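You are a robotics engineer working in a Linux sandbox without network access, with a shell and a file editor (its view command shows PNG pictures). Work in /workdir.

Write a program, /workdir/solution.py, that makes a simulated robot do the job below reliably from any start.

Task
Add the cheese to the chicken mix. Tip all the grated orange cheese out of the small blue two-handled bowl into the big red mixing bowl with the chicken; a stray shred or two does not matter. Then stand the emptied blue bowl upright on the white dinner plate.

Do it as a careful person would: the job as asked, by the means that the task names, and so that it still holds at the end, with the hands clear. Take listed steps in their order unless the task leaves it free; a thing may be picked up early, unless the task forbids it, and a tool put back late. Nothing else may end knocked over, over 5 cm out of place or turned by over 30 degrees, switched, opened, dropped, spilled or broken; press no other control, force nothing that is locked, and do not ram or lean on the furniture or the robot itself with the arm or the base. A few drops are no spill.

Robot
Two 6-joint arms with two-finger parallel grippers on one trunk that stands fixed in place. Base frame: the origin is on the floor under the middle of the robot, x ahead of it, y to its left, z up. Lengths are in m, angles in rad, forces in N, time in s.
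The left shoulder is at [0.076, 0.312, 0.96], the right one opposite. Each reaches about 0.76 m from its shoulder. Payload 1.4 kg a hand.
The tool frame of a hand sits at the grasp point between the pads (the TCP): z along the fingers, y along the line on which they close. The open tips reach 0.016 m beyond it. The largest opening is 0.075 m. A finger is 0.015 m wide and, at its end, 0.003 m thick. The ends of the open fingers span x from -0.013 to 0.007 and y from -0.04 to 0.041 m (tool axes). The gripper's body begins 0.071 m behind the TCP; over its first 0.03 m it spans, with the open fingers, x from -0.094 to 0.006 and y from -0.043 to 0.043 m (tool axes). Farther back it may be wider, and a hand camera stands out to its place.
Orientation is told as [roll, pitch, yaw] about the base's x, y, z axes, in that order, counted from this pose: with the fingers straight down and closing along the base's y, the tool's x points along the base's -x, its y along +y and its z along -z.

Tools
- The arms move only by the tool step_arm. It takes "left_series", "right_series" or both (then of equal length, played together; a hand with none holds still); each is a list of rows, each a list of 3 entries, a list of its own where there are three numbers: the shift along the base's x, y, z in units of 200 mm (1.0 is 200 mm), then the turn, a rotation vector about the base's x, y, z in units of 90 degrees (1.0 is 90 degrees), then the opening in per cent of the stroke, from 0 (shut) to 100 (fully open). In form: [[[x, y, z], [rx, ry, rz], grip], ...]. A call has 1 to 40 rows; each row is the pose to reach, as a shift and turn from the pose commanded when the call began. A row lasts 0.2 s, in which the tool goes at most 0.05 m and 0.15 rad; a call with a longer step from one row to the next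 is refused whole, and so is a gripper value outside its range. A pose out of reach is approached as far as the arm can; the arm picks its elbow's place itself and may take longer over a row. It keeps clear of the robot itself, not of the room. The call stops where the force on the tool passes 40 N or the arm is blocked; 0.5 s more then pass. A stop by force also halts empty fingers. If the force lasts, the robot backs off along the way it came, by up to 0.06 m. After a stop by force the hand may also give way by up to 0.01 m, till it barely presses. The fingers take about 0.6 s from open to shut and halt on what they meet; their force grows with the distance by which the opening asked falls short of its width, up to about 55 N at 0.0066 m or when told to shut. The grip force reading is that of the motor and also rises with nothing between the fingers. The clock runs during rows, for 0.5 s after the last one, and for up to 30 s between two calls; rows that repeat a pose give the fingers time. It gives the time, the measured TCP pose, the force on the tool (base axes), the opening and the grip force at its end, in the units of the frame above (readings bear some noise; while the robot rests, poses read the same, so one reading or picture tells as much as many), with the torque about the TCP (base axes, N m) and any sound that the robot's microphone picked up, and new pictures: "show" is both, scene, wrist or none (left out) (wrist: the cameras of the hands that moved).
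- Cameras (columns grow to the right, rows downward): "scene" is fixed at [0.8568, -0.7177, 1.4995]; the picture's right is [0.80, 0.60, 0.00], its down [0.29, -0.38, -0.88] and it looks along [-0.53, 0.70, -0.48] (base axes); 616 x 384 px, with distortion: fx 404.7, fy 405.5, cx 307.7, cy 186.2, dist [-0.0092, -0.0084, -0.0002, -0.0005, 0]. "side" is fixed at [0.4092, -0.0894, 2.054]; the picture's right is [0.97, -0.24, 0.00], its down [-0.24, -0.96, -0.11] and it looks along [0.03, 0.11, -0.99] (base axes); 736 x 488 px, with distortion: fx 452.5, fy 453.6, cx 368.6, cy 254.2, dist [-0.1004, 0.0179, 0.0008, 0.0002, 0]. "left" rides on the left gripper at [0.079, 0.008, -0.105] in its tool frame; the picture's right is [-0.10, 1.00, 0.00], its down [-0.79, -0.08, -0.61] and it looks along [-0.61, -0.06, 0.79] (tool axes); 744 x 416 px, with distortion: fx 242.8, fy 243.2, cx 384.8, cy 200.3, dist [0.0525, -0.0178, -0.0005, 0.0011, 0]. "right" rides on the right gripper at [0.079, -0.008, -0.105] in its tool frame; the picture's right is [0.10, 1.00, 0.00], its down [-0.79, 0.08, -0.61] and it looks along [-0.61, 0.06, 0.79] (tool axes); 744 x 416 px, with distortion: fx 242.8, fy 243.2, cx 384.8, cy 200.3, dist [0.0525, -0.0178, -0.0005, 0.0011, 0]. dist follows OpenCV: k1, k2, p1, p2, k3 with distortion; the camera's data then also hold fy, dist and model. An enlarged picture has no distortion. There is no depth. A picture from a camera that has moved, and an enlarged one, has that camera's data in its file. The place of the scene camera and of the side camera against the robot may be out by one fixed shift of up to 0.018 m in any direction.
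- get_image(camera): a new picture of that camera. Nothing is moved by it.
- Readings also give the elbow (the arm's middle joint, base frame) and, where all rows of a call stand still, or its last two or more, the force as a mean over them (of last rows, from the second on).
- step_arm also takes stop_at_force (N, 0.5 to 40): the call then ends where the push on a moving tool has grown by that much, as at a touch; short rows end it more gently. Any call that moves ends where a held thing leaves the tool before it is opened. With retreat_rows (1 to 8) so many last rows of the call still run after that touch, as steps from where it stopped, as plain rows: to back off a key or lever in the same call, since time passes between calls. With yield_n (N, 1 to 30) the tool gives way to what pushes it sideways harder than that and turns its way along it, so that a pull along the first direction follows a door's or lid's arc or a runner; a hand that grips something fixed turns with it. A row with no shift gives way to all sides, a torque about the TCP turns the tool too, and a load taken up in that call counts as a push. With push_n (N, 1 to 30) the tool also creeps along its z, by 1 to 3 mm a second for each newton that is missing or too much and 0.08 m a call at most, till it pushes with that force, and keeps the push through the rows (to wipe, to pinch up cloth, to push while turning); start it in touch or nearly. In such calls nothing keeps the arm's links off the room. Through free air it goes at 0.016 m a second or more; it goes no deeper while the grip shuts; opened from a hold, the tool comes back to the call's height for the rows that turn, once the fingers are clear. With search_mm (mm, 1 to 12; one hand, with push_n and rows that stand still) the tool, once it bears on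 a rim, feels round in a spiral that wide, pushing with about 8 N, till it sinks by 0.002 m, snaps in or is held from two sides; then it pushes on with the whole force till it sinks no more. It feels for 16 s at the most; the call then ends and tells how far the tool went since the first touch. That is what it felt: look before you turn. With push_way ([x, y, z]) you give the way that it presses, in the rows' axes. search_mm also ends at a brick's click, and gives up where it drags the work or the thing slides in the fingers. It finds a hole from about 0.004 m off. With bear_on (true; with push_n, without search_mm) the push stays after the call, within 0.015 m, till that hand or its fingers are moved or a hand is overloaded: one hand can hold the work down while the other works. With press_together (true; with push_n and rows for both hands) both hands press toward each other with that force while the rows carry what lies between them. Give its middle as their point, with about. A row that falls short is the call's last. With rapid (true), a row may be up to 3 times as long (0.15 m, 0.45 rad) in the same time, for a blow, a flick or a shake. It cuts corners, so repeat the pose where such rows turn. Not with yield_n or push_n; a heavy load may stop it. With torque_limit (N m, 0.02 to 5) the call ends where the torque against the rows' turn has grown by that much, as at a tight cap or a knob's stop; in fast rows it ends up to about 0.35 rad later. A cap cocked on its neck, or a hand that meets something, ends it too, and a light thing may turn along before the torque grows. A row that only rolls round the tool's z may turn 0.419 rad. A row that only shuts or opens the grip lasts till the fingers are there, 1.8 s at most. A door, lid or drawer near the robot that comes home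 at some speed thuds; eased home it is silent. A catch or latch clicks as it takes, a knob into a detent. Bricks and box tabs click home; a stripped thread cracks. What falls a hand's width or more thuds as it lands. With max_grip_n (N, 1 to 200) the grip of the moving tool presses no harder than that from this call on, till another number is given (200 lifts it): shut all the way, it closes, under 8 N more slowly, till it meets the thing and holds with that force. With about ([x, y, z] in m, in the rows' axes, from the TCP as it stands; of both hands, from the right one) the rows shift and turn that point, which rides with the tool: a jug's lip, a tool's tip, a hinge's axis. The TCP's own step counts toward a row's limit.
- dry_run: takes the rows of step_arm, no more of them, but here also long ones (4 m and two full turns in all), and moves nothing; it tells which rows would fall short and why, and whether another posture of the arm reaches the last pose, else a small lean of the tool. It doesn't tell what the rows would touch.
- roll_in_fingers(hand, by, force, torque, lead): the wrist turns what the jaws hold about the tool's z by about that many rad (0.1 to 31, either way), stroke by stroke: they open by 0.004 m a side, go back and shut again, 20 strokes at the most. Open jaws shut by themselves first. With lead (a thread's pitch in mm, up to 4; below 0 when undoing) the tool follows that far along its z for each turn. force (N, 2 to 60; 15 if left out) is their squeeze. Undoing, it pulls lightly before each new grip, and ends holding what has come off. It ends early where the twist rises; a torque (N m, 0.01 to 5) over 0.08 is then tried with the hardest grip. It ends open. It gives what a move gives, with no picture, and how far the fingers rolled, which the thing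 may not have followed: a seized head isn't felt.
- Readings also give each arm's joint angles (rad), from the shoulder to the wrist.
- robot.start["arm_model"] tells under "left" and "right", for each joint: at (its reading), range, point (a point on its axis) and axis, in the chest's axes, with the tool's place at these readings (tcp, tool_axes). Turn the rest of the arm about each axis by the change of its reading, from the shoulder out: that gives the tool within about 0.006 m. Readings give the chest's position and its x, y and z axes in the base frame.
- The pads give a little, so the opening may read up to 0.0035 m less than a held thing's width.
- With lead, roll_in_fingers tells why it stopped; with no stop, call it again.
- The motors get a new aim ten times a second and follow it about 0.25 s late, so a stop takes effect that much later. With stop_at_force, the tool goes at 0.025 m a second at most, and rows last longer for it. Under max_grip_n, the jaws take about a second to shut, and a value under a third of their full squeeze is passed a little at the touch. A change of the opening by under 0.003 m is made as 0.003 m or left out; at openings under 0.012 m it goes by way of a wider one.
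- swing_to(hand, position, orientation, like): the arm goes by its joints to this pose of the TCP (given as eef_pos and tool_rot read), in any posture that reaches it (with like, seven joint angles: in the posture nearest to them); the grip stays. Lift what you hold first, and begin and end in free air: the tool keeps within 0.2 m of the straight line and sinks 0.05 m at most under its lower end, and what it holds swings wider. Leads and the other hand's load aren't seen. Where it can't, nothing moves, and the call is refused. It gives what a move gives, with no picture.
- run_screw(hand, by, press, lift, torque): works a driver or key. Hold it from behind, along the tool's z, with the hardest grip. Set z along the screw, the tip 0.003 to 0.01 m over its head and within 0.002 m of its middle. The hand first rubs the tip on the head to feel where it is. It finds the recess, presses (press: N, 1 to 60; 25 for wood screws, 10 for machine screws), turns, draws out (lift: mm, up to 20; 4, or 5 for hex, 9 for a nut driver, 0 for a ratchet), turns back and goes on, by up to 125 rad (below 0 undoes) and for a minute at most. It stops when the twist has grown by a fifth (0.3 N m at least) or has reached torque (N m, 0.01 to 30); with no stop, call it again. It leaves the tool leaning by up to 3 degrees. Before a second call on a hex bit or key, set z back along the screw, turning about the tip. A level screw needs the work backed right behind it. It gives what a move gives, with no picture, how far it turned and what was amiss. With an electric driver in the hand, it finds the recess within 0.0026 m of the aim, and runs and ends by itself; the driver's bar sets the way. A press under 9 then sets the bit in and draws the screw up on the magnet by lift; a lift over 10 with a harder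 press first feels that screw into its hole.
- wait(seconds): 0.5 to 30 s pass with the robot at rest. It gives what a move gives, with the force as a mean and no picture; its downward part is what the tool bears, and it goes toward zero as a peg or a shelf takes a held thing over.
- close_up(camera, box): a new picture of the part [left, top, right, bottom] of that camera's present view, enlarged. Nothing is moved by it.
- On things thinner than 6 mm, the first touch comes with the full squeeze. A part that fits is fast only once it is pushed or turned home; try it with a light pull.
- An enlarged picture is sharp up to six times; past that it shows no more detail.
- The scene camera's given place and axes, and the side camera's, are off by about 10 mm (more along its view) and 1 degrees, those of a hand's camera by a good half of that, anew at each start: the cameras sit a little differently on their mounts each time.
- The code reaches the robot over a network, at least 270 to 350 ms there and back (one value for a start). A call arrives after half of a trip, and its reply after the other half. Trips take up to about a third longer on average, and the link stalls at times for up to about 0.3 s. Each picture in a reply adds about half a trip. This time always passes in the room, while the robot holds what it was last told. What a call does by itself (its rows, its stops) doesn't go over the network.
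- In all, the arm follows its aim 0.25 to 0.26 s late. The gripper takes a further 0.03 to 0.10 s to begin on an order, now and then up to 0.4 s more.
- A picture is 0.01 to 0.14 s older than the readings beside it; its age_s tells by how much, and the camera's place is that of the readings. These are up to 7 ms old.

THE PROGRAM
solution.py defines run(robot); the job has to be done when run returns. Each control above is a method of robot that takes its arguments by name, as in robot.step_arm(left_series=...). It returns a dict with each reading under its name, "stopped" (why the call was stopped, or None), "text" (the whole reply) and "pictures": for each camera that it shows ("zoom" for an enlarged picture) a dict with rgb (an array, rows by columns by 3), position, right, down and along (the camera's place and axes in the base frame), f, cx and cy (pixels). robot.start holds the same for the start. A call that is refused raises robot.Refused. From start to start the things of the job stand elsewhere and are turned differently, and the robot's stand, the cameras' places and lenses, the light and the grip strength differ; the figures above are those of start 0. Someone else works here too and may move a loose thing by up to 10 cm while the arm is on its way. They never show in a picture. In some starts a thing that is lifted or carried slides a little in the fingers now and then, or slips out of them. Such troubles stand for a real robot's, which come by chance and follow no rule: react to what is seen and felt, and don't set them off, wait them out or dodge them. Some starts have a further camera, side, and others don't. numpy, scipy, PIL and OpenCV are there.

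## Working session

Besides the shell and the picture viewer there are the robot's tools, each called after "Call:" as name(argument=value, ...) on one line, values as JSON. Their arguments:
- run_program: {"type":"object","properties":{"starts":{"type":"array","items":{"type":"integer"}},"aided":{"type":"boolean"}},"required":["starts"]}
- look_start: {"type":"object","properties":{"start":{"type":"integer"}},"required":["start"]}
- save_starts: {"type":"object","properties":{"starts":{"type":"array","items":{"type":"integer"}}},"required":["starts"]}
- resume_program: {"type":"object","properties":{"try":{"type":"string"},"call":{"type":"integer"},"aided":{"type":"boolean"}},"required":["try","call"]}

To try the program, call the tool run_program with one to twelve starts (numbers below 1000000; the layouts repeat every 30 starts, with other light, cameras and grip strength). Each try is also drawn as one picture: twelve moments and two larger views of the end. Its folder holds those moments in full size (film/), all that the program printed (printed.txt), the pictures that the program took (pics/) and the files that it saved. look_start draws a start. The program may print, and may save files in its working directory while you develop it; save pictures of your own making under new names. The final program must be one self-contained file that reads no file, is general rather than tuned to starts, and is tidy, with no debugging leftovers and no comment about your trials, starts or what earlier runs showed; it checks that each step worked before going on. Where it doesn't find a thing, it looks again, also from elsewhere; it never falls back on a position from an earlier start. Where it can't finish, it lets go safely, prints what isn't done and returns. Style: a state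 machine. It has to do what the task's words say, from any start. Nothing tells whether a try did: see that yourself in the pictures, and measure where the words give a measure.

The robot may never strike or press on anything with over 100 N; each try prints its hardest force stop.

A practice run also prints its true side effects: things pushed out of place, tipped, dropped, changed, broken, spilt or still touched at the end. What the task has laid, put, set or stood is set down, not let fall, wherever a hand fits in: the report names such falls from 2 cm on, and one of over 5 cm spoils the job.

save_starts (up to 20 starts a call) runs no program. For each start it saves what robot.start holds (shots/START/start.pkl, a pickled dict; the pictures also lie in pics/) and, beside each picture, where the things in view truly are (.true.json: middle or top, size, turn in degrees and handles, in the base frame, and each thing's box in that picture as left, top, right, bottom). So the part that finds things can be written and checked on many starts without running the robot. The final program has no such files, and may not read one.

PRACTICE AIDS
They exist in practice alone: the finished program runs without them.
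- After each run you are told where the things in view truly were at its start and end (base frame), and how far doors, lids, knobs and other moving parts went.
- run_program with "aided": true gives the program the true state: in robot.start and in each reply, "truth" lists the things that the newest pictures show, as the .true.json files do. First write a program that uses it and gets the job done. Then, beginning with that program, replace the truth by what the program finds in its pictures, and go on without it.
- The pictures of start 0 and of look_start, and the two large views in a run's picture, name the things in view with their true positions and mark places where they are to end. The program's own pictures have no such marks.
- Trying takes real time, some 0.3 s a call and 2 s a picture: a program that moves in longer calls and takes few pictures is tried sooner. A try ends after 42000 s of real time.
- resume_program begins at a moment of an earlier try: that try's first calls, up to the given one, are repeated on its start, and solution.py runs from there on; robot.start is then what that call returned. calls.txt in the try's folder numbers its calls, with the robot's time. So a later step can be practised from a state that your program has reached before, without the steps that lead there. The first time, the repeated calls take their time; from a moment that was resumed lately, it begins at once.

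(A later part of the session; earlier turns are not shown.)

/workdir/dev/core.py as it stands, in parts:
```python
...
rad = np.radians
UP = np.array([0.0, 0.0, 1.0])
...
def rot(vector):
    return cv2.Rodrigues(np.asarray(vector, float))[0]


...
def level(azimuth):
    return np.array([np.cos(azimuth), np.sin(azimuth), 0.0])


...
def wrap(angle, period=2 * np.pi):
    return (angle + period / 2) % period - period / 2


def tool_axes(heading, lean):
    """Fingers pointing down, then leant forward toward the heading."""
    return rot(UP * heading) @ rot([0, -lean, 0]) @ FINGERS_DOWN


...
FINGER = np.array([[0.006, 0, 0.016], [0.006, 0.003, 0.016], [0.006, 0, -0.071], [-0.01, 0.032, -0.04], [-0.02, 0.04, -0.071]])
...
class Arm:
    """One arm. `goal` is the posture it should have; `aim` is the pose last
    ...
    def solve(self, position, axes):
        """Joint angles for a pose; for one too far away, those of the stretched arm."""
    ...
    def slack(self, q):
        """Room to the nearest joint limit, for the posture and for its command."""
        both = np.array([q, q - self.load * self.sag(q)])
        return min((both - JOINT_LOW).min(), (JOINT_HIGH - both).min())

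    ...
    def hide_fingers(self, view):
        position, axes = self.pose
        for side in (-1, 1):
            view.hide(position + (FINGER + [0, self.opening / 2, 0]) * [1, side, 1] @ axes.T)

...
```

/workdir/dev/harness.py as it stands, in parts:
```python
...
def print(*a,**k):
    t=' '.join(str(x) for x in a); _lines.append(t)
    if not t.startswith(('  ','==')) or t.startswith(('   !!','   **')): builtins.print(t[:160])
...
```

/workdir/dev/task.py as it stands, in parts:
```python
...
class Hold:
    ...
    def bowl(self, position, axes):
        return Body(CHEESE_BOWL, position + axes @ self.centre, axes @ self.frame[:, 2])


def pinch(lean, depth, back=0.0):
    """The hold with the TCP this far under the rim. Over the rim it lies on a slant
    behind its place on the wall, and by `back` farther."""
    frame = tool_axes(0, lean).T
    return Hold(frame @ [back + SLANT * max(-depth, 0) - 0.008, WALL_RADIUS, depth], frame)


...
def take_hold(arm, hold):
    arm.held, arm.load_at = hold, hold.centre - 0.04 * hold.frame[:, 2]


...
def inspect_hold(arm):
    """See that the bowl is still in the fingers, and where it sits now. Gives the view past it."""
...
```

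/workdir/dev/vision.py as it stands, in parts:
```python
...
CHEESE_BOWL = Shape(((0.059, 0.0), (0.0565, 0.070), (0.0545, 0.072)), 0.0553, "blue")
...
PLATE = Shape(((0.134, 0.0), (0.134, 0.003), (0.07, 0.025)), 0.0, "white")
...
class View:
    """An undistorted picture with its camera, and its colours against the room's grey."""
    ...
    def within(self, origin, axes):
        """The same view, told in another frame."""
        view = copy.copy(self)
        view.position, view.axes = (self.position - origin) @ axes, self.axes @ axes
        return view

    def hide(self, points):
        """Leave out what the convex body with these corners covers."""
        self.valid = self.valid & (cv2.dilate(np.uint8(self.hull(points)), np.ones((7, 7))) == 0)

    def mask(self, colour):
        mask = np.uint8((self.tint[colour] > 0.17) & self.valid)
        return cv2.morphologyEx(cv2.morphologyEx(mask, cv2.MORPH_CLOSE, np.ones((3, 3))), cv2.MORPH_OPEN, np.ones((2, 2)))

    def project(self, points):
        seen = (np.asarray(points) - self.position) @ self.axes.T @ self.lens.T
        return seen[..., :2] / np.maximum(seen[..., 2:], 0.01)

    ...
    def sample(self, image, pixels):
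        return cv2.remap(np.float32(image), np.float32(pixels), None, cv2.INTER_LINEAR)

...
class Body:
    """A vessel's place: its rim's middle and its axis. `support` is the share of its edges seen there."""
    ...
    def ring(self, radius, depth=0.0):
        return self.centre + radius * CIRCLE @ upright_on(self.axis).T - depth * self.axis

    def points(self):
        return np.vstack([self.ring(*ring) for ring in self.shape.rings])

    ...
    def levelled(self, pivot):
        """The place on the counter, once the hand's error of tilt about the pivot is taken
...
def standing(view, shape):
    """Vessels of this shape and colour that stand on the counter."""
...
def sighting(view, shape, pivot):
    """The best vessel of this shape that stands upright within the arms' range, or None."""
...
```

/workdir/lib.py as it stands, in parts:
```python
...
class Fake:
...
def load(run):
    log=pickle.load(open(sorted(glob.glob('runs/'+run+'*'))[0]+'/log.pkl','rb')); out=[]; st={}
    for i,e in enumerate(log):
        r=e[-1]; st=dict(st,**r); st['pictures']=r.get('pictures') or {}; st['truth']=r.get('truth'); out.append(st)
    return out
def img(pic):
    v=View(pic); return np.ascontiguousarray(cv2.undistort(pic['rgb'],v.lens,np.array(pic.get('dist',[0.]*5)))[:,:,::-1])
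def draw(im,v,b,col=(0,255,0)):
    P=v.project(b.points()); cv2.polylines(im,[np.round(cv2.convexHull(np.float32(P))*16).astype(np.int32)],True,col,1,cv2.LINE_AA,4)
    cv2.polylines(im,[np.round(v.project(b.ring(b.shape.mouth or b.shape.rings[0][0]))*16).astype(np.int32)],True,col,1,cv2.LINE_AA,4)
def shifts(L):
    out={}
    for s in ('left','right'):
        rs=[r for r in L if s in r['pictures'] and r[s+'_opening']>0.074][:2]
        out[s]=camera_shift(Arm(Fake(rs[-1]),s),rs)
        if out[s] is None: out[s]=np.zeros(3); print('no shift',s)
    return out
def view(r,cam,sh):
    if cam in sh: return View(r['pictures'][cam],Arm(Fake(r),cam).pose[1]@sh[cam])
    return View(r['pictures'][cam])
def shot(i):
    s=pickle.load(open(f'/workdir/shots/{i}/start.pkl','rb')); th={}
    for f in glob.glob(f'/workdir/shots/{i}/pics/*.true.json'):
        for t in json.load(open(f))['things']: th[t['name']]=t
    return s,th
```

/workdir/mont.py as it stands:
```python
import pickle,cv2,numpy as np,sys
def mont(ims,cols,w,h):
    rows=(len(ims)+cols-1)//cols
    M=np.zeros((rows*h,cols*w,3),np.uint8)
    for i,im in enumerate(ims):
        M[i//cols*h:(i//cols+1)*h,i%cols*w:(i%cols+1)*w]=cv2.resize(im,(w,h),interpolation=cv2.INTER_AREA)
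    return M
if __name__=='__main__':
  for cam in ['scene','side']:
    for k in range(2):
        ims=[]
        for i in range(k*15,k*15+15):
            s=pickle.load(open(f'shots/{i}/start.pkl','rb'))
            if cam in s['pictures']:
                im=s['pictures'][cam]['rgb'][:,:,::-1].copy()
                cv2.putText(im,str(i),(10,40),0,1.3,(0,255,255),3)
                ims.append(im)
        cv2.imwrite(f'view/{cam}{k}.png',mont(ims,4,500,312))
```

Call:
run_program(starts=[13,16,12,14,17,18,20,23,24,25], aided=true)

```text
start 13: the program ran to its end; ended at 498 s after 213 calls; force stops 0; side effects: none; picture: runs/021_start13/film.png
truly, at the start (base frame, m): cheese bowl middle [0.464, -0.439, 0.946], turned 95.0 degrees; mixing bowl middle [0.57, -0.08, 0.966], turned -90.0 degrees; dinner plate middle [0.52, 0.22, 0.922], turned -90.0 degrees; top worktop unit drawer middle [0.608, 0.32, 0.78], slid to 0.0 (shut 0.0, open 0.475); right pan cupboard door middle [0.409, -0.553, 0.511], turned to 0.0 degrees (shut 0.0, open 108.0); second worktop unit drawer middle [0.608, 0.32, 0.636], slid to 0.0 (shut 0.0, open 0.475); wooden spoon middle [0.687, -0.395, 0.922], turned -89.0 degrees
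truly, at the end (base frame, m): cheese bowl middle [0.497, 0.177, 0.96], turned -113.0 degrees; mixing bowl middle [0.57, -0.08, 0.966], turned -90.0 degrees; dinner plate middle [0.52, 0.22, 0.922], turned -90.0 degrees
truly, parts that move: top worktop unit drawer slides from 0 (shut) to 475 (open) mm: 0 at the start, 0 to 0 on the way, 0 at the end; right pan cupboard door turns from 0 (shut) to 108 (open) degrees: 0 at the start, 0 to 0 on the way, 0 at the end; second worktop unit drawer slides from 0 (shut) to 475 (open) mm: 0 at the start, 0 to 0 on the way, 0 at the end
Not done: the blue bowl was not seen standing on the plate.
states prepare survey find pick pour inspect pour set_back find pick inspect hand_over withdraw seek_plate place seek_plate place seek_plate place check find pi

start 16: the program ran to its end; ended at 180 s after 77 calls; force stops 0; side effects: none; picture: runs/021_start16/film.png
truly, at the start (base frame, m): cheese bowl middle [0.574, -0.381, 0.946], turned 176.0 degrees; mixing bowl middle [0.67, -0.08, 0.966], turned -90.0 degrees; dinner plate middle [0.574, 0.254, 0.922], turned 84.0 degrees; top worktop unit drawer middle [0.708, 0.32, 0.78], slid to 0.0 (shut 0.0, open 0.475); right pan cupboard door middle [0.509, -0.553, 0.511], turned to 0.0 degrees (shut 0.0, open 108.0)
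truly, at the end (base frame, m): cheese bowl middle [0.578, 0.25, 0.952], turned 45.0 degrees; mixing bowl middle [0.67, -0.08, 0.966], turned -90.0 degrees; dinner plate middle [0.574, 0.254, 0.922], turned 84.0 degrees
truly, parts that move: top worktop unit drawer slides from 0 (shut) to 475 (open) mm: 0 at the start, 0 to 0 on the way, 0 at the end; right pan cupboard door turns from 0 (shut) to 108 (open) degrees: 0 at the start, 0 to 0 on the way, 0 at the end; second worktop unit drawer slides from 0 (shut) to 475 (open) mm: 0 at the start, 0 to 0 on the way, 0 at the end
states prepare survey find pick pour inspect hand_over withdraw seek_plate place check

start 12: the program ran to its end; ended at 178 s after 76 calls; force stops 0; side effects: none; picture: runs/021_start12/film.png
truly, at the start (base frame, m): cheese bowl middle [0.534, -0.259, 0.946], turned -23.0 degrees; mixing bowl middle [0.67, 0.02, 0.966], turned -90.0 degrees; dinner plate middle [0.62, 0.32, 0.922], turned -90.0 degrees; top worktop unit drawer middle [0.708, 0.42, 0.78], slid to 0.0 (shut 0.0, open 0.475)
truly, at the end (base frame, m): cheese bowl middle [0.618, 0.315, 0.952], turned 103.0 degrees; mixing bowl middle [0.67, 0.02, 0.966], turned -90.0 degrees; dinner plate middle [0.62, 0.32, 0.922], turned -90.0 degrees
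truly, parts that move: top worktop unit drawer slides from 0 (shut) to 475 (open) mm: 0 at the start, 0 to 0 on the way, 0 at the end; second worktop unit drawer slides from 0 (shut) to 475 (open) mm: 0 at the start, 0 to 0 on the way, 0 at the end
states prepare survey find pick pour inspect hand_over withdraw seek_plate place check

start 14: the program ran to its end; ended at 167 s after 74 calls; force stops 0; side effects: none; picture: runs/021_start14/film.png
truly, at the start (base frame, m): cheese bowl middle [0.456, -0.45, 0.946], turned -135.0 degrees; mixing bowl middle [0.57, -0.08, 0.966], turned -90.0 degrees; dinner plate middle [0.52, 0.22, 0.922], turned -90.0 degrees; top worktop unit drawer middle [0.608, 0.32, 0.78], slid to 0.0 (shut 0.0, open 0.475); right pan cupboard door middle [0.409, -0.553, 0.511], turned to 0.0 degrees (shut 0.0, open 108.0); second worktop unit drawer middle [0.608, 0.32, 0.636], slid to 0.0 (shut 0.0, open 0.475); wooden spoon middle [0.687, -0.395, 0.922], turned -89.0 degrees
truly, at the end (base frame, m): cheese bowl middle [0.519, 0.215, 0.952], turned 36.0 degrees; mixing bowl middle [0.57, -0.08, 0.966], turned -90.0 degrees; dinner plate middle [0.52, 0.22, 0.922], turned -90.0 degrees
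truly, parts that move: top worktop unit drawer slides from 0 (shut) to 475 (open) mm: 0 at the start, 0 to 0 on the way, 0 at the end; right pan cupboard door turns from 0 (shut) to 108 (open) degrees: 0 at the start, 0 to 0 on the way, 0 at the end; second worktop unit drawer slides from 0 (shut) to 475 (open) mm: 0 at the start, 0 to 0 on the way, 0 at the end
states prepare survey find pick pour inspect hand_over withdraw seek_plate place check

start 17: the program ran to its end; ended at 36 s after 20 calls; force stops 0; side effects: none; picture: runs/021_start17/film.png
truly, at the start (base frame, m): cheese bowl middle [0.563, -0.414, 0.946], turned 123.0 degrees; mixing bowl middle [0.62, -0.08, 0.966], turned -90.0 degrees; dinner plate middle [0.545, 0.313, 0.922], turned -81.0 degrees; top worktop unit drawer middle [0.658, 0.32, 0.78], slid to 0.0 (shut 0.0, open 0.475); right pan cupboard door middle [0.459, -0.553, 0.511], turned to 0.0 degrees (shut 0.0, open 108.0); second worktop unit drawer middle [0.658, 0.32, 0.636], slid to 0.0 (shut 0.0, open 0.475)
truly, at the end (base frame, m): cheese bowl middle [0.563, -0.414, 0.946], turned 123.0 degrees; mixing bowl middle [0.62, -0.08, 0.966], turned -90.0 degrees; dinner plate middle [0.545, 0.313, 0.922], turned -81.0 degrees
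truly, parts that move: top worktop unit drawer slides from 0 (shut) to 475 (open) mm: 0 at the start, 0 to 0 on the way, 0 at the end; right pan cupboard door turns from 0 (shut) to 108 (open) degrees: 0 at the start, 0 to 0 on the way, 0 at the end; second worktop unit drawer slides from 0 (shut) to 475 (open) mm: 0 at the start, 0 to 0 on the way, 0 at the end
pick: the blue bowl is out of reach
pick: the blue bowl is out of reach
pick: the blue bowl is out of reach
pick: the blue bowl is out of reach
pick: the blue bowl is out of reach
pick: the blue bowl is out of reach
pick: the blue bowl is out of reach
pick: the blue bowl is out of reach
pick: the blue bowl is out of reach
pick: the blue bowl is out of reach
Not done: the blue bowl was not seen empty.
Not done: the blue bowl was not seen standing on the plate.
states prepare survey find pick recover find pick recover find pick recover find pick recover find pick recover find pick recover find pick recover find pick re

start 18: the program ran to its end; ended at 172 s after 72 calls; force stops 0; side effects: none; picture: runs/021_start18/film.png
truly, at the start (base frame, m): cheese bowl middle [0.55, -0.26, 0.946], turned -4.0 degrees; mixing bowl middle [0.67, 0.02, 0.966], turned -90.0 degrees; dinner plate middle [0.62, 0.32, 0.922], turned -90.0 degrees; top worktop unit drawer middle [0.708, 0.42, 0.78], slid to 0.0 (shut 0.0, open 0.475)
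truly, at the end (base frame, m): cheese bowl middle [0.623, 0.316, 0.952], turned 105.0 degrees; mixing bowl middle [0.67, 0.02, 0.966], turned -90.0 degrees; dinner plate middle [0.62, 0.32, 0.922], turned -90.0 degrees
truly, parts that move: top worktop unit drawer slides from 0 (shut) to 475 (open) mm: 0 at the start, 0 to 0 on the way, 0 at the end; second worktop unit drawer slides from 0 (shut) to 475 (open) mm: 0 at the start, 0 to 0 on the way, 0 at the end
states prepare survey find pick pour inspect hand_over withdraw seek_plate place check

start 20: the program ran to its end; ended at 176 s after 75 calls; force stops 0; side effects: none; picture: runs/021_start20/film.png
truly, at the start (base frame, m): cheese bowl middle [0.583, -0.421, 0.946], turned -147.0 degrees; mixing bowl middle [0.64, -0.005, 0.966], turned -94.0 degrees; dinner plate middle [0.532, 0.365, 0.922], turned -175.0 degrees; top worktop unit drawer middle [0.658, 0.37, 0.78], slid to 0.0 (shut 0.0, open 0.475); right pan cupboard door middle [0.459, -0.503, 0.511], turned to 0.0 degrees (shut 0.0, open 108.0); wooden spoon middle [0.737, -0.345, 0.922], turned -89.0 degrees
truly, at the end (base frame, m): cheese bowl middle [0.526, 0.368, 0.952], turned 71.0 degrees; mixing bowl middle [0.64, -0.005, 0.966], turned -94.0 degrees; dinner plate middle [0.532, 0.365, 0.922], turned -175.0 degrees
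truly, parts that move: top worktop unit drawer slides from 0 (shut) to 475 (open) mm: 0 at the start, 0 to 0 on the way, 0 at the end; right pan cupboard door turns from 0 (shut) to 108 (open) degrees: 0 at the start, 0 to 0 on the way, 0 at the end; second worktop unit drawer slides from 0 (shut) to 475 (open) mm: 0 at the start, 0 to 0 on the way, 0 at the end
states prepare survey find pick pour inspect hand_over withdraw seek_plate place check

start 23: the program ran to its end; ended at 166 s after 75 calls; force stops 0; side effects: none; picture: runs/021_start23/film.png
truly, at the start (base frame, m): cheese bowl middle [0.522, -0.22, 0.946], turned 100.0 degrees; mixing bowl middle [0.57, 0.02, 0.966], turned -90.0 degrees; dinner plate middle [0.487, 0.35, 0.922], turned 84.0 degrees; spoon rest middle [0.687, -0.285, 0.917], turned -89.0 degrees; wooden spoon middle [0.687, -0.295, 0.922], turned -89.0 degrees; right pan cupboard door middle [0.409, -0.453, 0.511], turned to 0.0 degrees (shut 0.0, open 108.0)
truly, at the end (base frame, m): cheese bowl middle [0.493, 0.345, 0.952], turned -95.0 degrees; mixing bowl middle [0.57, 0.02, 0.966], turned -90.0 degrees; dinner plate middle [0.487, 0.35, 0.922], turned 84.0 degrees; wooden spoon middle [0.687, -0.295, 0.922], turned -89.0 degrees; spoon rest middle [0.687, -0.285, 0.917], turned -89.0 degrees
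truly, parts that move: right pan cupboard door turns from 0 (shut) to 108 (open) degrees: 0 at the start, 0 to 0 on the way, 0 at the end; top worktop unit drawer slides from 0 (shut) to 475 (open) mm: 0 at the start, 0 to 0 on the way, 0 at the end; second worktop unit drawer slides from 0 (shut) to 475 (open) mm: 0 at the start, 0 to 0 on the way, 0 at the end
states prepare survey find pick pour inspect hand_over withdraw seek_plate place check

start 24: the program ran to its end; ended at 181 s after 78 calls; force stops 0; side effects: none; picture: runs/021_start24/film.png
truly, at the start (base frame, m): cheese bowl middle [0.504, -0.326, 0.946], turned -151.0 degrees; mixing bowl middle [0.62, -0.03, 0.966], turned -90.0 degrees; dinner plate middle [0.541, 0.333, 0.922], turned -167.0 degrees; top worktop unit drawer middle [0.658, 0.37, 0.78], slid to 0.0 (shut 0.0, open 0.475); second worktop unit drawer middle [0.658, 0.37, 0.636], slid to 0.0 (shut 0.0, open 0.475); spoon rest middle [0.737, -0.335, 0.917], turned -89.0 degrees; wooden spoon middle [0.737, -0.345, 0.922], turned -89.0 degrees
truly, at the end (base frame, m): cheese bowl middle [0.547, 0.331, 0.952], turned 61.0 degrees; mixing bowl middle [0.62, -0.03, 0.966], turned -90.0 degrees; dinner plate middle [0.541, 0.333, 0.922], turned -167.0 degrees
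truly, parts that move: top worktop unit drawer slides from 0 (shut) to 475 (open) mm: 0 at the start, 0 to 0 on the way, 0 at the end; second worktop unit drawer slides from 0 (shut) to 475 (open) mm: 0 at the start, 0 to 0 on the way, 0 at the end
states prepare survey find pick pour inspect hand_over withdraw seek_plate place check

start 25: the program ran to its end; ended at 186 s after 80 calls; force stops 0; side effects: none; picture: runs/021_start25/film.png
truly, at the start (base frame, m): cheese bowl middle [0.538, -0.252, 0.946], turned -156.0 degrees; mixing bowl middle [0.663, 0.046, 0.966], turned -90.0 degrees; dinner plate middle [0.612, 0.355, 0.922], turned -93.0 degrees; top worktop unit drawer middle [0.708, 0.42, 0.78], slid to 0.0 (shut 0.0, open 0.475)
truly, at the end (base frame, m): cheese bowl middle [0.61, 0.356, 0.952], turned 57.0 degrees; mixing bowl middle [0.663, 0.046, 0.966], turned -90.0 degrees; dinner plate middle [0.612, 0.355, 0.922], turned -93.0 degrees
truly, parts that move: top worktop unit drawer slides from 0 (shut) to 475 (open) mm: 0 at the start, 0 to 0 on the way, 0 at the end; second worktop unit drawer slides from 0 (shut) to 475 (open) mm: 0 at the start, 0 to 0 on the way, 0 at the end
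states prepare survey find pick pour inspect hand_over withdraw seek_plate place check
```

```bash
cd /workdir; cut -c1-150 runs/021_start17/detail.txt | head -26; echo; cut -c1-170 runs/021_start13/detail.txt | sed -n '/withdraw/,$p' | grep -v "sight_bowl\|easiest\|^== .*carry" | head -64;  grep -h "cheese_in" runs/021_*/detail.txt | tr '\n' ' '; grep -h "sight_mixing_bowl r" runs/021*/detail.txt
```

```text
== 0 prepare t 0
   2 camera_shift [  2   7 -12]
   4 camera_shift [-4  2  4]
== 4 survey t 10
   5 sighting white at [548 313 934] ax [0. 1.] sup 0.94 err [ 3 -1  0]
   5 locate white at [548 315 935] ax [0. 1.] sup 0.94 err [3 2 0]
   6 sighting red at [ 610  -57 1030] ax [-2.  4.] sup 0.78 err [-8 19  8]
   6 locate red at [ 607  -53 1030] ax [-2.  4.] sup 0.78 err [-12  23   9]
   8 sighting red at [ 623  -58 1042] ax [-4.  2.] sup 0.81 err [ 7 20 20]
   8 sight_mixing_bowl r red at [ 618  -56 1030] ax [-4.  2.] sup 0.81 err [ 2 22  8]
   9 sighting red at [ 629  -78 1028] ax [1. 0.] sup 0.85 err [8 2 6]
   9 sight_mixing_bowl l red at [ 630  -77 1026] ax [1. 0.] sup 0.85 err [9 3 4]
== 9 find t 18
   11 sighting blue at [ 757 -429  911] ax [ 9. -2.] sup 0.52 err [188 -14 -71]
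   11 locate blue at [ 781 -435  981] ax [ 9. -2.] sup 0.52 err [213 -20   0]
== 11 pick t 22
pick: the blue bowl is out of reach
== 11 recover t 22
== 11 find t 22
   12 sighting blue at [ 740 -427  919] ax [10. -2.] sup 0.52 err [171 -12 -63]
   12 locate blue at [ 763 -430  984] ax [10. -2.] sup 0.52 err [194 -15   3]
== 12 pick t 24
pick: the blue bowl is out of reach
== 12 recover t 24
== 12 find t 24
   13 sighting blue at [ 741 -426  918] ax [10. -1.] sup 0.53 err [171 -12 -64]

== 96 withdraw t 219
   96 aim_at white at [509 192 924] ax [ 6. -3.] sup 0.96 err [-13 -28 -10] stand [514 189 980] [ 0.97 -0.23 -0.11]
   100 let_go r W 0.7 miss [-1 -2 -3]
   104 inspect_hold l c [-8 52 30] depth 30 lean 49 side 1 open 10.4 W 3.8/4.2 err [21  1 -6] tilt 28
== 104 seek_plate t 237
   106 inspect_hold l c [-5 54 29] depth 29 lean 50 side 2 open 10.4 W 4.2/4.2 err [11  3 -7] tilt 14
   106 sighting white at [482 196 899] ax [ 6. -2.] sup 0.94 err [-40 -23 -36]
   106 aim_at white at [502 189 925] ax [ 6. -2.] sup 0.94 err [-19 -31  -9] stand [508 187 981] [ 0.96 -0.24 -0.12]
== 106 place t 246
   108 inspect_hold l c [-4 53 29] depth 29 lean 44 side 1 open 9.3 W 4.3/4.2 err [16  8 -7] tilt 5
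== 108 seek_plate t 253
   110 inspect_hold l c [-3 55 29] depth 29 lean 44 side 1 open 9.3 W 4.5/4.2 err [11  3 -6] tilt 11
   110 sighting white at [482 196 900] ax [ 6. -2.] sup 0.95 err [-39 -23 -35]
   110 aim_at white at [502 189 925] ax [ 6. -2.] sup 0.95 err [-19 -31  -9] stand [509 187 981] [ 0.96 -0.24 -0.12]
== 110 place t 258
   112 inspect_hold l c [-4 53 31] depth 31 lean 42 side 0 open 9.3 W 4.1/4.2 err [15  9 -5] tilt 4
== 112 seek_plate t 265
   114 inspect_hold l c [-4 53 31] depth 31 lean 43 side 1 open 9.3 W 4.5/4.2 err [11  2 -5] tilt 11
   114 sighting white at [483 196 899] ax [ 6. -2.] sup 0.95 err [-39 -23 -35]
   114 aim_at white at [503 189 925] ax [ 6. -2.] sup 0.95 err [-19 -31  -9] stand [509 187 981] [ 0.96 -0.24 -0.11]
== 114 place t 271
   116 inspect_hold l c [-3 53 30] depth 30 lean 43 side 0 open 9.3 W 3.9/4.2 err [16  9 -6] tilt 4
   120 let_go l W -2.2 miss [ 7 -2 15]
== 122 check t 291
   124 sighting blue at [ 814   46 1001] ax [3. 2.] sup 0.81 err [ 317 -135    6]
   124 sighting None
   126 sighting blue at [497 170 955] ax [11.  3.] sup 0.81 err [ -5 -11 -40]
   126 sighting white at [506 211 906] ax [ 5. -4.] sup 0.96 err [-15  -8 -28]
   126 stands_on (np.False_, 'blue at [497 170 955] ax [11.  3.] sup 0.81 err [ -5 -11 -40]', 'white at [506 211 906] ax [ 5. -4.] sup 0.96 err [-15  -8 -28]')
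== 126 find t 299
   128 sighting blue at [ 717 -699 1003] ax [ 8. -6.] sup 0.85 err [ 218 -874    7]
   130 sighting blue at [496 170 956] ax [10.  3.] sup 0.80 err [ -6 -11 -39]
   130 locate blue at [517 176 987] ax [10.  3.] sup 0.80 err [15 -5 -9]
== 130 pick t 306
   132 sighting blue at [506 185 967] ax [2. 3.] sup 0.56 err [  9   5 -29]
   147 inspect_hold l c [-11  51  37] depth 37 lean 51 side 2 open 14.2 W -0.3/0.0 err [14  7 -9] tilt 9
   149 inspect_hold l c [ 1 54 38] depth 38 lean 35 side 1 open 6.2 W 3.8/4.2 err [14  7 -8] tilt 6
== 149 seek_plate t 342
   151 inspect_hold l c [ 2 54 37] depth 37 lean 32 side 0 open 5.8 W 3.3/4.2 err [13  2 -8] tilt 4
   151 sighting white at [482 197 899] ax [ 6. -2.] sup 0.95 err [-39 -22 -35]
   151 aim_at white at [503 189 925] ax [ 6. -2.] sup 0.95 err [-19 -30 -10] stand [509 187 981] [ 0.65 -0.75 -0.1 ]
== 151 place t 348
   153 inspect_hold l c [ 1 54 37] depth 37 lean 33 side 0 open 5.8 W 3.8/4.2 err [13  0 -9] tilt 3
== 153 seek_plate t 355
   155 inspect_hold l c [ 4 56 26] depth 26 lean 30 side 0 open 5.0 W 4.8/4.2 err [11  2 -9] tilt 5
   155 sighting white at [482 196 899] ax [ 6. -2.] sup 0.95 err [-39 -23 -35]
   155 aim_at white at [502 189 926] ax [ 6. -2.] sup 0.95 err [-19 -31  -9] stand [509 186 981] [ 0.91 -0.41 -0.12]
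== 155 place t 361
   157 inspect_hold l c [ 6 58 16] depth 16 lean 29 side 0 open 4.5 W 4.5/4.2 err [13  9 -8] tilt 2
== 157 seek_plate t 368
   159 inspect_hold l c [ 6 57 17] depth 17 lean 29 side 0 open 4.5 W 4.2/4.2 err [10  3 -9] tilt 6
   159 sighting white at [482 197 900] ax [ 6. -2.] sup 0.95 err [-40 -23 -35]
   159 aim_at white at [502 189 926] ax [ 6. -2.] sup 0.95 err [-19 -30  -9] stand [508 187 981] [ 0.96 -0.24 -0.12]
== 159 place t 374
   161 inspect_hold l c [ 6 58 14] depth 14 lean 29 side 0 open 4.5 W 4.3/4.2 err [13 12 -7] tilt 2
   166 let_go l W -2.0 miss [ 1 -1 16]
== 168 check t 395
   170 sighting blue at [ 717 -694 1005] ax [ 8. -6.] sup 0.84 err [ 216 -871   11]
   170 sighting None
   172 sighting blue at [498 169 955] ax [10.  3.] sup 0.80 err [ -4 -13 -39]
   172 sighting white at [506 210 907] ax [ 5. -4.] sup 0.96 err [-15  -9 -28]
   172 stands_on (np.False_, 'blue at [498 169 955] ax [10.  3.] sup 0.80 err [ -4 -13 -39]', 'white at [506 210 907] ax [ 5. -4.] sup 0.96 err [-15  -9 -28]')
== 172 find t 403
   174 sighting blue at [483 160 949] ax [11.  4.] sup 0.83 err [-20 -23 -45]
   38 cheese_in 0.0    35 cheese_in 0.00013530068995759465    75 cheese_in 0.0    35 cheese_in 0.0    40 cheese_in 0.0    35 cheese_in 0.0    35 cheese_in 0.0    37 cheese_in 0.0    40 cheese_in 0.0    40 cheese_in 0.0    8 sight_mixing_bowl r red at [ 669   37 1022] ax [0. 1.] sup 0.86 err [-1 15  0]
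   8 sight_mixing_bowl r red at [ 571  -83 1013] ax [4. 1.] sup 0.83 err [-3 -4 -9]
   8 sight_mixing_bowl r red at [ 566  -69 1021] ax [0. 1.] sup 0.82 err [-4  9 -1]
   10 sight_mixing_bowl r red at [ 667  -74 1027] ax [ 1. -3.] sup 0.87 err [-3  9  5]
   8 sight_mixing_bowl r red at [ 618  -56 1030] ax [-4.  2.] sup 0.81 err [ 2 22  8]
   8 sight_mixing_bowl r red at [ 672   20 1023] ax [ 1. -1.] sup 0.87 err [1 1 1]
   8 sight_mixing_bowl r red at [ 643   -8 1031] ax [-2. -3.] sup 0.83 err [6 0 9]
   8 sight_mixing_bowl r red at [ 568   28 1026] ax [-1. -0.] sup 0.85 err [-1  9  4]
   8 sight_mixing_bowl r red at [ 628  -47 1014] ax [ 3. -1.] sup 0.88 err [  5 -16  -8]
   8 sight_mixing_bowl r red at [ 658   57 1026] ax [ 1. -4.] sup 0.86 err [-6 15  4]
```

```bash
cd /workdir; cat > t25.py <<'E'
from lib import *
ims=[]
for run,i in (('021_start17',11),('021_start13',108),('021_start13',124),('021_start13',126)):
    L=load(run); sh=shifts(L); r=L[i]; cam=list(r['pictures'])[0]; v=view(r,cam,sh); A=Arm(Fake(r),cam); A.hide_fingers(v); im=img(r['pictures'][cam]); im[~v.valid]//=2
    m=v.mask('blue'); cv2.drawContours(im,cv2.findContours(m,cv2.RETR_EXTERNAL,cv2.CHAIN_APPROX_NONE)[0],-1,(0,255,255),1)
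    for b in standing(v,CHEESE_BOWL): draw(im,v,b); print(run,i,np.round(b.centre,3),np.round(np.degrees(b.axis[:2])),round(b.support,2))
    ims.append(im[:330])
cv2.imwrite('view/a.png',np.vstack([np.hstack(ims[:2]),np.hstack(ims[2:])]))
E
python t25.py
```

```text
021_start17 11 [ 0.757 -0.429  0.911] [ 9. -2.] 0.52
021_start13 124 [ 0.721 -0.702  1.001] [ 7. -6.] 0.85
021_start13 124 [0.814 0.046 1.001] [3. 2.] 0.81
021_start13 124 [0.481 0.161 0.951] [12.  4.] 0.8
021_start13 126 [ 0.732 -0.643  0.997] [ 6. -7.] 0.65
021_start13 126 [ 0.89  -0.085  0.98 ] [-3. -3.] 0.37
021_start13 126 [0.497 0.17  0.955] [11.  3.] 0.81
```

View /workdir/view/a.png

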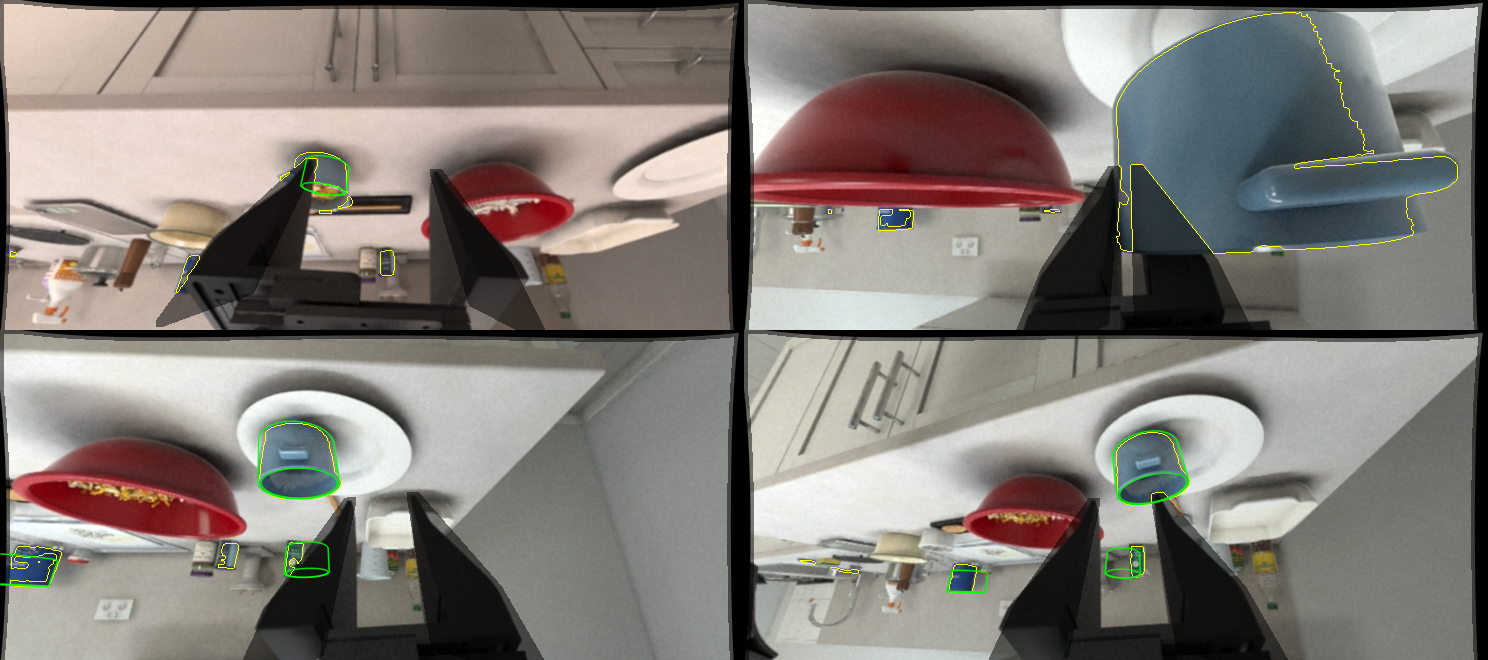

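```bash
cd /workdir; cat > t26.py <<'E'
from lib import *
exec(open('dev/task.py').read())
s,_=shot(0); A=Arm(Fake(s),'left'); v0=View(s['pictures']['left']); p0,R0=A.pose
v0=v0.within(p0,R0)   # view in tool frame
masks={}
for hl in (32,48):
    v=copy.copy(v0); v.hide(pinch(rad(hl),0.028).bowl(np.zeros(3),np.eye(3)).points())
    for side in (-1,1): v.hide((FINGER+[0,0.004,0])*[1,side,1])
    masks[hl]=v
A.load=4.2; take_hold(A,pinch(rad(45),0.028))
for D in (0.41,0.5,0.62):
    P=Body(PLATE,np.array([0.06+D,0.3,0.935]),UP); ring=P.ring(0.12); out=[]
    for short in (0.04,0.07,0.1,0.13,0.16,0.2):
      for turn in (5,10,15,20,25):
        for dh in (0,10):
          for lean in (24,29,35,40):
            for z in (1.10,1.12,1.15):
                p=A.base+(D-short)*level(rad(turn)); p[2]=z; R=tool_axes(rad(turn+dh),rad(lean)); q=A.solve(p,R)
                if A.slack(q)<0.03: continue
                w=min(m.sample(m.valid,m.project((ring-p)@(rot([0,rad(e),rad(y)])@R))[:,None]).mean() for m in masks.values() for e in (-6,0,6) for y in (-7,7))
                out.append((round(float(np.linalg.norm((p-P.centre)[:2])),3),round(float(w),2),short,turn,dh,lean,z))
    print(D)
    for lo in (0.45,0.55,0.65,0.75): print('  ',lo,sorted([o for o in out if o[1]>=lo])[:3])
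E
python t26.py
cat > bset.py <<'E'
from lib import *
exec(open('dev/task.py').read())
S=[]
for d in sorted(glob.glob('runs/01[789]*'))+sorted(glob.glob('runs/02*')):
    L=load(d[5:]); sh=shifts(L); T={}; seenpose=set()
    for i,r in enumerate(L):
        for t in r['truth'] or []: T[t['name']]=t
        if 'cheese bowl' not in T: continue
        B=np.array(T['cheese bowl']['centre'])
        for cam,pic in r['pictures'].items():
            if cam not in ('left','right') or i==0: continue
            A=Arm(Fake(r),cam); p,R=A.pose
            fresh=any(t['name']=='cheese bowl' for t in r['truth'] or [])
            if A.opening<0.02 or B[2]>0.965 or p[2]<1.04 or (p[0]>0.33 and p[2]>1.1): continue
            key=(cam,tuple(np.round(p/0.02)),tuple(np.round(B[:2]/0.02)))
            if key in seenpose: continue
            seenpose.add(key); v=view(r,cam,sh); A.hide_fingers(v)
            own=(cam=='right')==(B[1]<0)
            if not own and any(min(r[s+'_opening'] for s in('left','right'))<0.012 for _ in [0]): continue
            S.append(dict(name='%s:%d:%s'%(d[5:],i,cam[0]),kind=('far' if p[0]<0.33 and p[2]>1.1 else 'near') if own else 'other',pic=pic,pos=v.position,valid=np.packbits(v.valid),pivot=p,true=B+[0,0,0.036]))
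for i in range(30):
    s,th=shot(i)
    for cam in ('scene','side'):
        if cam in s['pictures']:
            v=View(s['pictures'][cam]); S.append(dict(name='shot%d:%s'%(i,cam),kind=cam,pic=s['pictures'][cam],pos=v.position,valid=np.packbits(v.valid),pivot=v.position,true=np.array(th['cheese bowl']['centre'])+[0,0,0.036]))
pickle.dump(S,open('bset.pkl','wb')); print(Counter(s['kind'] for s in S))
E
python bset.py
cat > btest.py <<'E'
from lib import *
import sys
from multiprocessing import Pool
cv2.setNumThreads(1)
S=pickle.load(open('bset.pkl','rb'))
def getv(s):
    v=View(s['pic']); v.position=s['pos']; v.valid=np.unpackbits(s['valid'])[:v.valid.size].reshape(v.valid.shape)>0; return v
def one(k):
    s=S[k]; v=getv(s); t=time.time(); b=sighting(v,CHEESE_BOWL,s['pivot']); t=time.time()-t
    if b is None: return None,t
    c=b.levelled(s['pivot']).centre if s['kind'] not in('scene','side') else b.centre
    return (c-s['true'],b.support,b.centre,b.axis),t
if __name__=='__main__':
    R=Pool(2).map(one,range(len(S)))
    for kind in ('far','near','other','scene','side'):
        rs=[(s,r) for s,r in zip(S,R) if s['kind']==kind]; ok=[r[0] for s,r in rs if r[0]]
        e=np.array([np.linalg.norm(o[0][:2]) for o in ok]+[0])
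        print(kind,len(rs),'found',len(ok),'err med %.0f max %.0f'%(1000*np.median(e),1000*e.max()),'sup',np.percentile([o[1] for o in ok]+[1],[0,10,50]).round(2),'t %.2f'%np.mean([r[1] for s,r in rs]))
        if kind!='other': print('   missed',[s['name'] for s,r in rs if not r[0]][:14])
        print('   bad',[(s['name'],(r[0][0]*1000).round().tolist(),round(r[0][1],2)) for s,r in rs if r[0] and np.linalg.norm(r[0][0][:2])>0.045][:10])
E
python btest.py
```

```text
0.41
   0.45 [(0.096, 0.46, 0.07, 10, 0, 24, 1.1), (0.096, 0.46, 0.07, 10, 10, 24, 1.1), (0.105, 0.46, 0.1, 5, 0, 24, 1.1)]
   0.55 [(0.12, 0.55, 0.07, 15, 0, 24, 1.1), (0.133, 0.55, 0.13, 5, 10, 24, 1.12), (0.137, 0.55, 0.1, 15, 0, 29, 1.12)]
   0.65 [(0.157, 0.67, 0.13, 15, 0, 24, 1.12), (0.157, 0.67, 0.13, 15, 10, 29, 1.1), (0.157, 0.68, 0.13, 15, 0, 29, 1.1)]
   0.75 [(0.175, 0.75, 0.13, 20, 0, 29, 1.1), (0.175, 0.76, 0.13, 20, 0, 24, 1.12), (0.175, 0.79, 0.13, 20, 0, 24, 1.1)]
0.5
   0.45 [(0.093, 0.45, 0.04, 10, 0, 35, 1.1), (0.107, 0.46, 0.07, 10, 0, 35, 1.1), (0.107, 0.46, 0.07, 10, 0, 35, 1.12)]
   0.55 [(0.135, 0.56, 0.13, 5, 10, 29, 1.1), (0.14, 0.59, 0.07, 15, 0, 29, 1.1), (0.15, 0.55, 0.13, 10, 10, 35, 1.12)]
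   0.65 [(0.15, 0.67, 0.13, 10, 10, 24, 1.1), (0.154, 0.67, 0.1, 15, 0, 29, 1.1), (0.172, 0.66, 0.13, 15, 0, 35, 1.12)]
   0.75 [(0.172, 0.75, 0.13, 15, 0, 29, 1.1), (0.172, 0.75, 0.13, 15, 10, 24, 1.1), (0.193, 0.75, 0.16, 15, 10, 29, 1.12)]
0.62
   0.45 [(0.139, 0.47, 0.13, 5, 10, 40, 1.1), (0.162, 0.56, 0.13, 10, 10, 40, 1.12), (0.162, 0.57, 0.13, 10, 0, 40, 1.12)]
   0.55 [(0.162, 0.56, 0.13, 10, 10, 40, 1.12), (0.162, 0.57, 0.13, 10, 0, 40, 1.12), (0.162, 0.6, 0.13, 10, 0, 40, 1.1)]
   0.65 [(0.185, 0.67, 0.16, 10, 0, 35, 1.1), (0.185, 0.71, 0.16, 10, 10, 35, 1.12), (0.185, 0.71, 0.16, 10, 10, 40, 1.1)]
   0.75 [(0.185, 0.78, 0.16, 10, 10, 35, 1.1), (0.212, 0.81, 0.16, 15, 0, 35, 1.1), (0.219, 0.75, 0.2, 10, 10, 35, 1.1)]
Counter({'far': 98, 'near': 63, 'other': 53, 'scene': 30, 'side': 30})
far 98 found 97 err med 22 max 905 sup [0.52 0.78 0.83] t 0.22
   missed ['019_start13:3:r']
   bad [('021_start13:124:l', [320.0, -128.0, -3.0], 0.81), ('021_start13:128:l', [229.0, -875.0, 8.0], 0.85), ('021_start17:2:r', [246.0, -22.0, -6.0], 0.52), ('021_start17:11:r', [218.0, -21.0, -1.0], 0.52)]
near 63 found 63 err med 9 max 26 sup [0.56 0.76 0.8 ] t 0.13
   missed []
   bad []
other 53 found 42 err med 43 max 366 sup [0.73 0.83 0.87] t 0.16
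   bad [('017_start4:6:l', [111.0, -124.0, 30.0], 0.73), ('017_start4:200:r', [10.0, 56.0, 14.0], 0.84), ('018_start1:6:l', [81.0, -128.0, 32.0], 0.76), ('019_start1:6:l', [57.0, -63.0, -2.0], 0.85), ('019_start10:6:l', [74.0, -75.0, 1.0], 0.85), ('019_start10:7:l', [73.0, -73.0, 1.0], 0.84), ('019_start13:6:l', [268.0, -250.0, 23.0], 0.85), ('019_start16:6:l', [-5.0, -57.0, 5.0], 0.84), ('019_start2:6:l', [52.0, -99.0, -9.0], 0.82), ('019_start21:6:l', [47.0, -27.0, -6.0], 0.89)]
scene 30 found 21 err med 41 max 180 sup [0.67 0.7  0.83] t 0.15
   missed ['shot2:scene', 'shot5:scene', 'shot9:scene', 'shot15:scene', 'shot21:scene', 'shot23:scene', 'shot24:scene', 'shot26:scene', 'shot29:scene']
   bad [('shot4:scene', [2.0, 70.0, -5.0], 0.74), ('shot7:scene', [61.0, -169.0, -52.0], 0.7), ('shot12:scene', [50.0, -93.0, -24.0], 0.88), ('shot18:scene', [65.0, -145.0, -39.0], 0.67), ('shot19:scene', [-21.0, -51.0, -59.0], 0.89), ('shot20:scene', [-50.0, -123.0, -33.0], 0.86), ('shot22:scene', [-50.0, -169.0, -45.0], 0.75), ('shot25:scene', [53.0, -118.0, -50.0], 0.79), ('shot27:scene', [-35.0, -47.0, -7.0], 0.86), ('shot28:scene', [5.0, -63.0, -17.0], 0.67)]
side 30 found 0 err med 0 max 0 sup [1. 1. 1.] t 0.08
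   missed ['shot0:side', 'shot1:side', 'shot2:side', 'shot3:side', 'shot4:side', 'shot5:side', 'shot6:side', 'shot7:side', 'shot8:side', 'shot9:side', 'shot10:side', 'shot11:side', 'shot12:side', 'shot13:side']
   bad []
```

```bash
cd /workdir; cat > t27.py <<'E'
from lib import *
import re
num=lambda s:np.array([float(x) for x in s.split()])/1000
for d in sorted(glob.glob('runs/021*')):
    T=open(d+'/detail.txt').read(); L=load(d[5:])
    mr=re.search(r'sight_mixing_bowl r red at \[([^\]]*)\]',T); ml=re.search(r'(\d+) sight_mixing_bowl l red at \[([^\]]*)\]',T)
    m=re.search(r'seek_plate t \d+\n +(\d+) inspect_hold.*?err \[([^\]]*)\].*\n.*\n +\d+ aim_at white at \[([^\]]*)\].*?err \[([^\]]*)\]',T)
    if not m: continue
    h=re.search(r'place t \d+\n +(\d+) inspect_hold.*?err \[([^\]]*)\].*\n(.*)',T)
    p=np.array(L[int(ml[1])]['left_eef_pos']); a,b=num(mr[1])-p,num(ml[2])-p; yaw=wrap(np.arctan2(a[1],a[0])-np.arctan2(b[1],b[0]))
    p2=np.array(L[int(m[1])]['left_eef_pos']); P=num(m[3]); rel=num(m[4])-num(h[2]); P2=p2+rot(UP*yaw)@(P-p2)
    g=re.search(r'sup (\S+) err \[([^\]]*)\]',h[3])
    print(d[9:],'yaw %.1f'%np.degrees(yaw),'dist %.2f'%np.linalg.norm((P-p2)[:2]),'rel',np.round(rel*1000),'->',np.round((rel+P2-P)*1000),'hover',g and (g[1],np.round(1000*(num(g[2])-num(h[2])))))
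E
python t27.py
```

```text
start12 yaw 2.1 dist 0.37 rel [ -4. -11.   3.] -> [-1.  2.  3.] hover ('0.90', array([-5., -6., -2.]))
start13 yaw 7.3 dist 0.27 rel [-35. -39.  -2.] -> [-17. -10.  -2.] hover None
start14 yaw -0.2 dist 0.28 rel [-1. -4.  4.] -> [-1. -5.  4.] hover ('0.93', array([-7., -4., -1.]))
start16 yaw 3.2 dist 0.31 rel [-13.  -4. -11.] -> [ -7.  12. -11.] hover ('0.81', array([7., 0., 3.]))
start18 yaw 1.8 dist 0.36 rel [ -8. -13.  -3.] -> [-5. -2. -3.] hover ('0.90', array([ 0., -3., -1.]))
start20 yaw 0.6 dist 0.28 rel [-6.  1. -4.] -> [-5.  4. -4.] hover ('0.86', array([-5.,  6., 14.]))
start23 yaw 3.6 dist 0.24 rel [ -6. -10.  -2.] -> [-2.  4. -2.] hover ('0.81', array([ 4., -3.,  0.]))
start24 yaw -2.0 dist 0.29 rel [ 1.  9. -3.] -> [-2. -1. -3.] hover ('0.89', array([ 4., -1., -2.]))
start25 yaw -2.9 dist 0.37 rel [ 6. 19.  3.] -> [3. 0. 3.] hover ('0.88', array([-6., -1.,  0.]))
```

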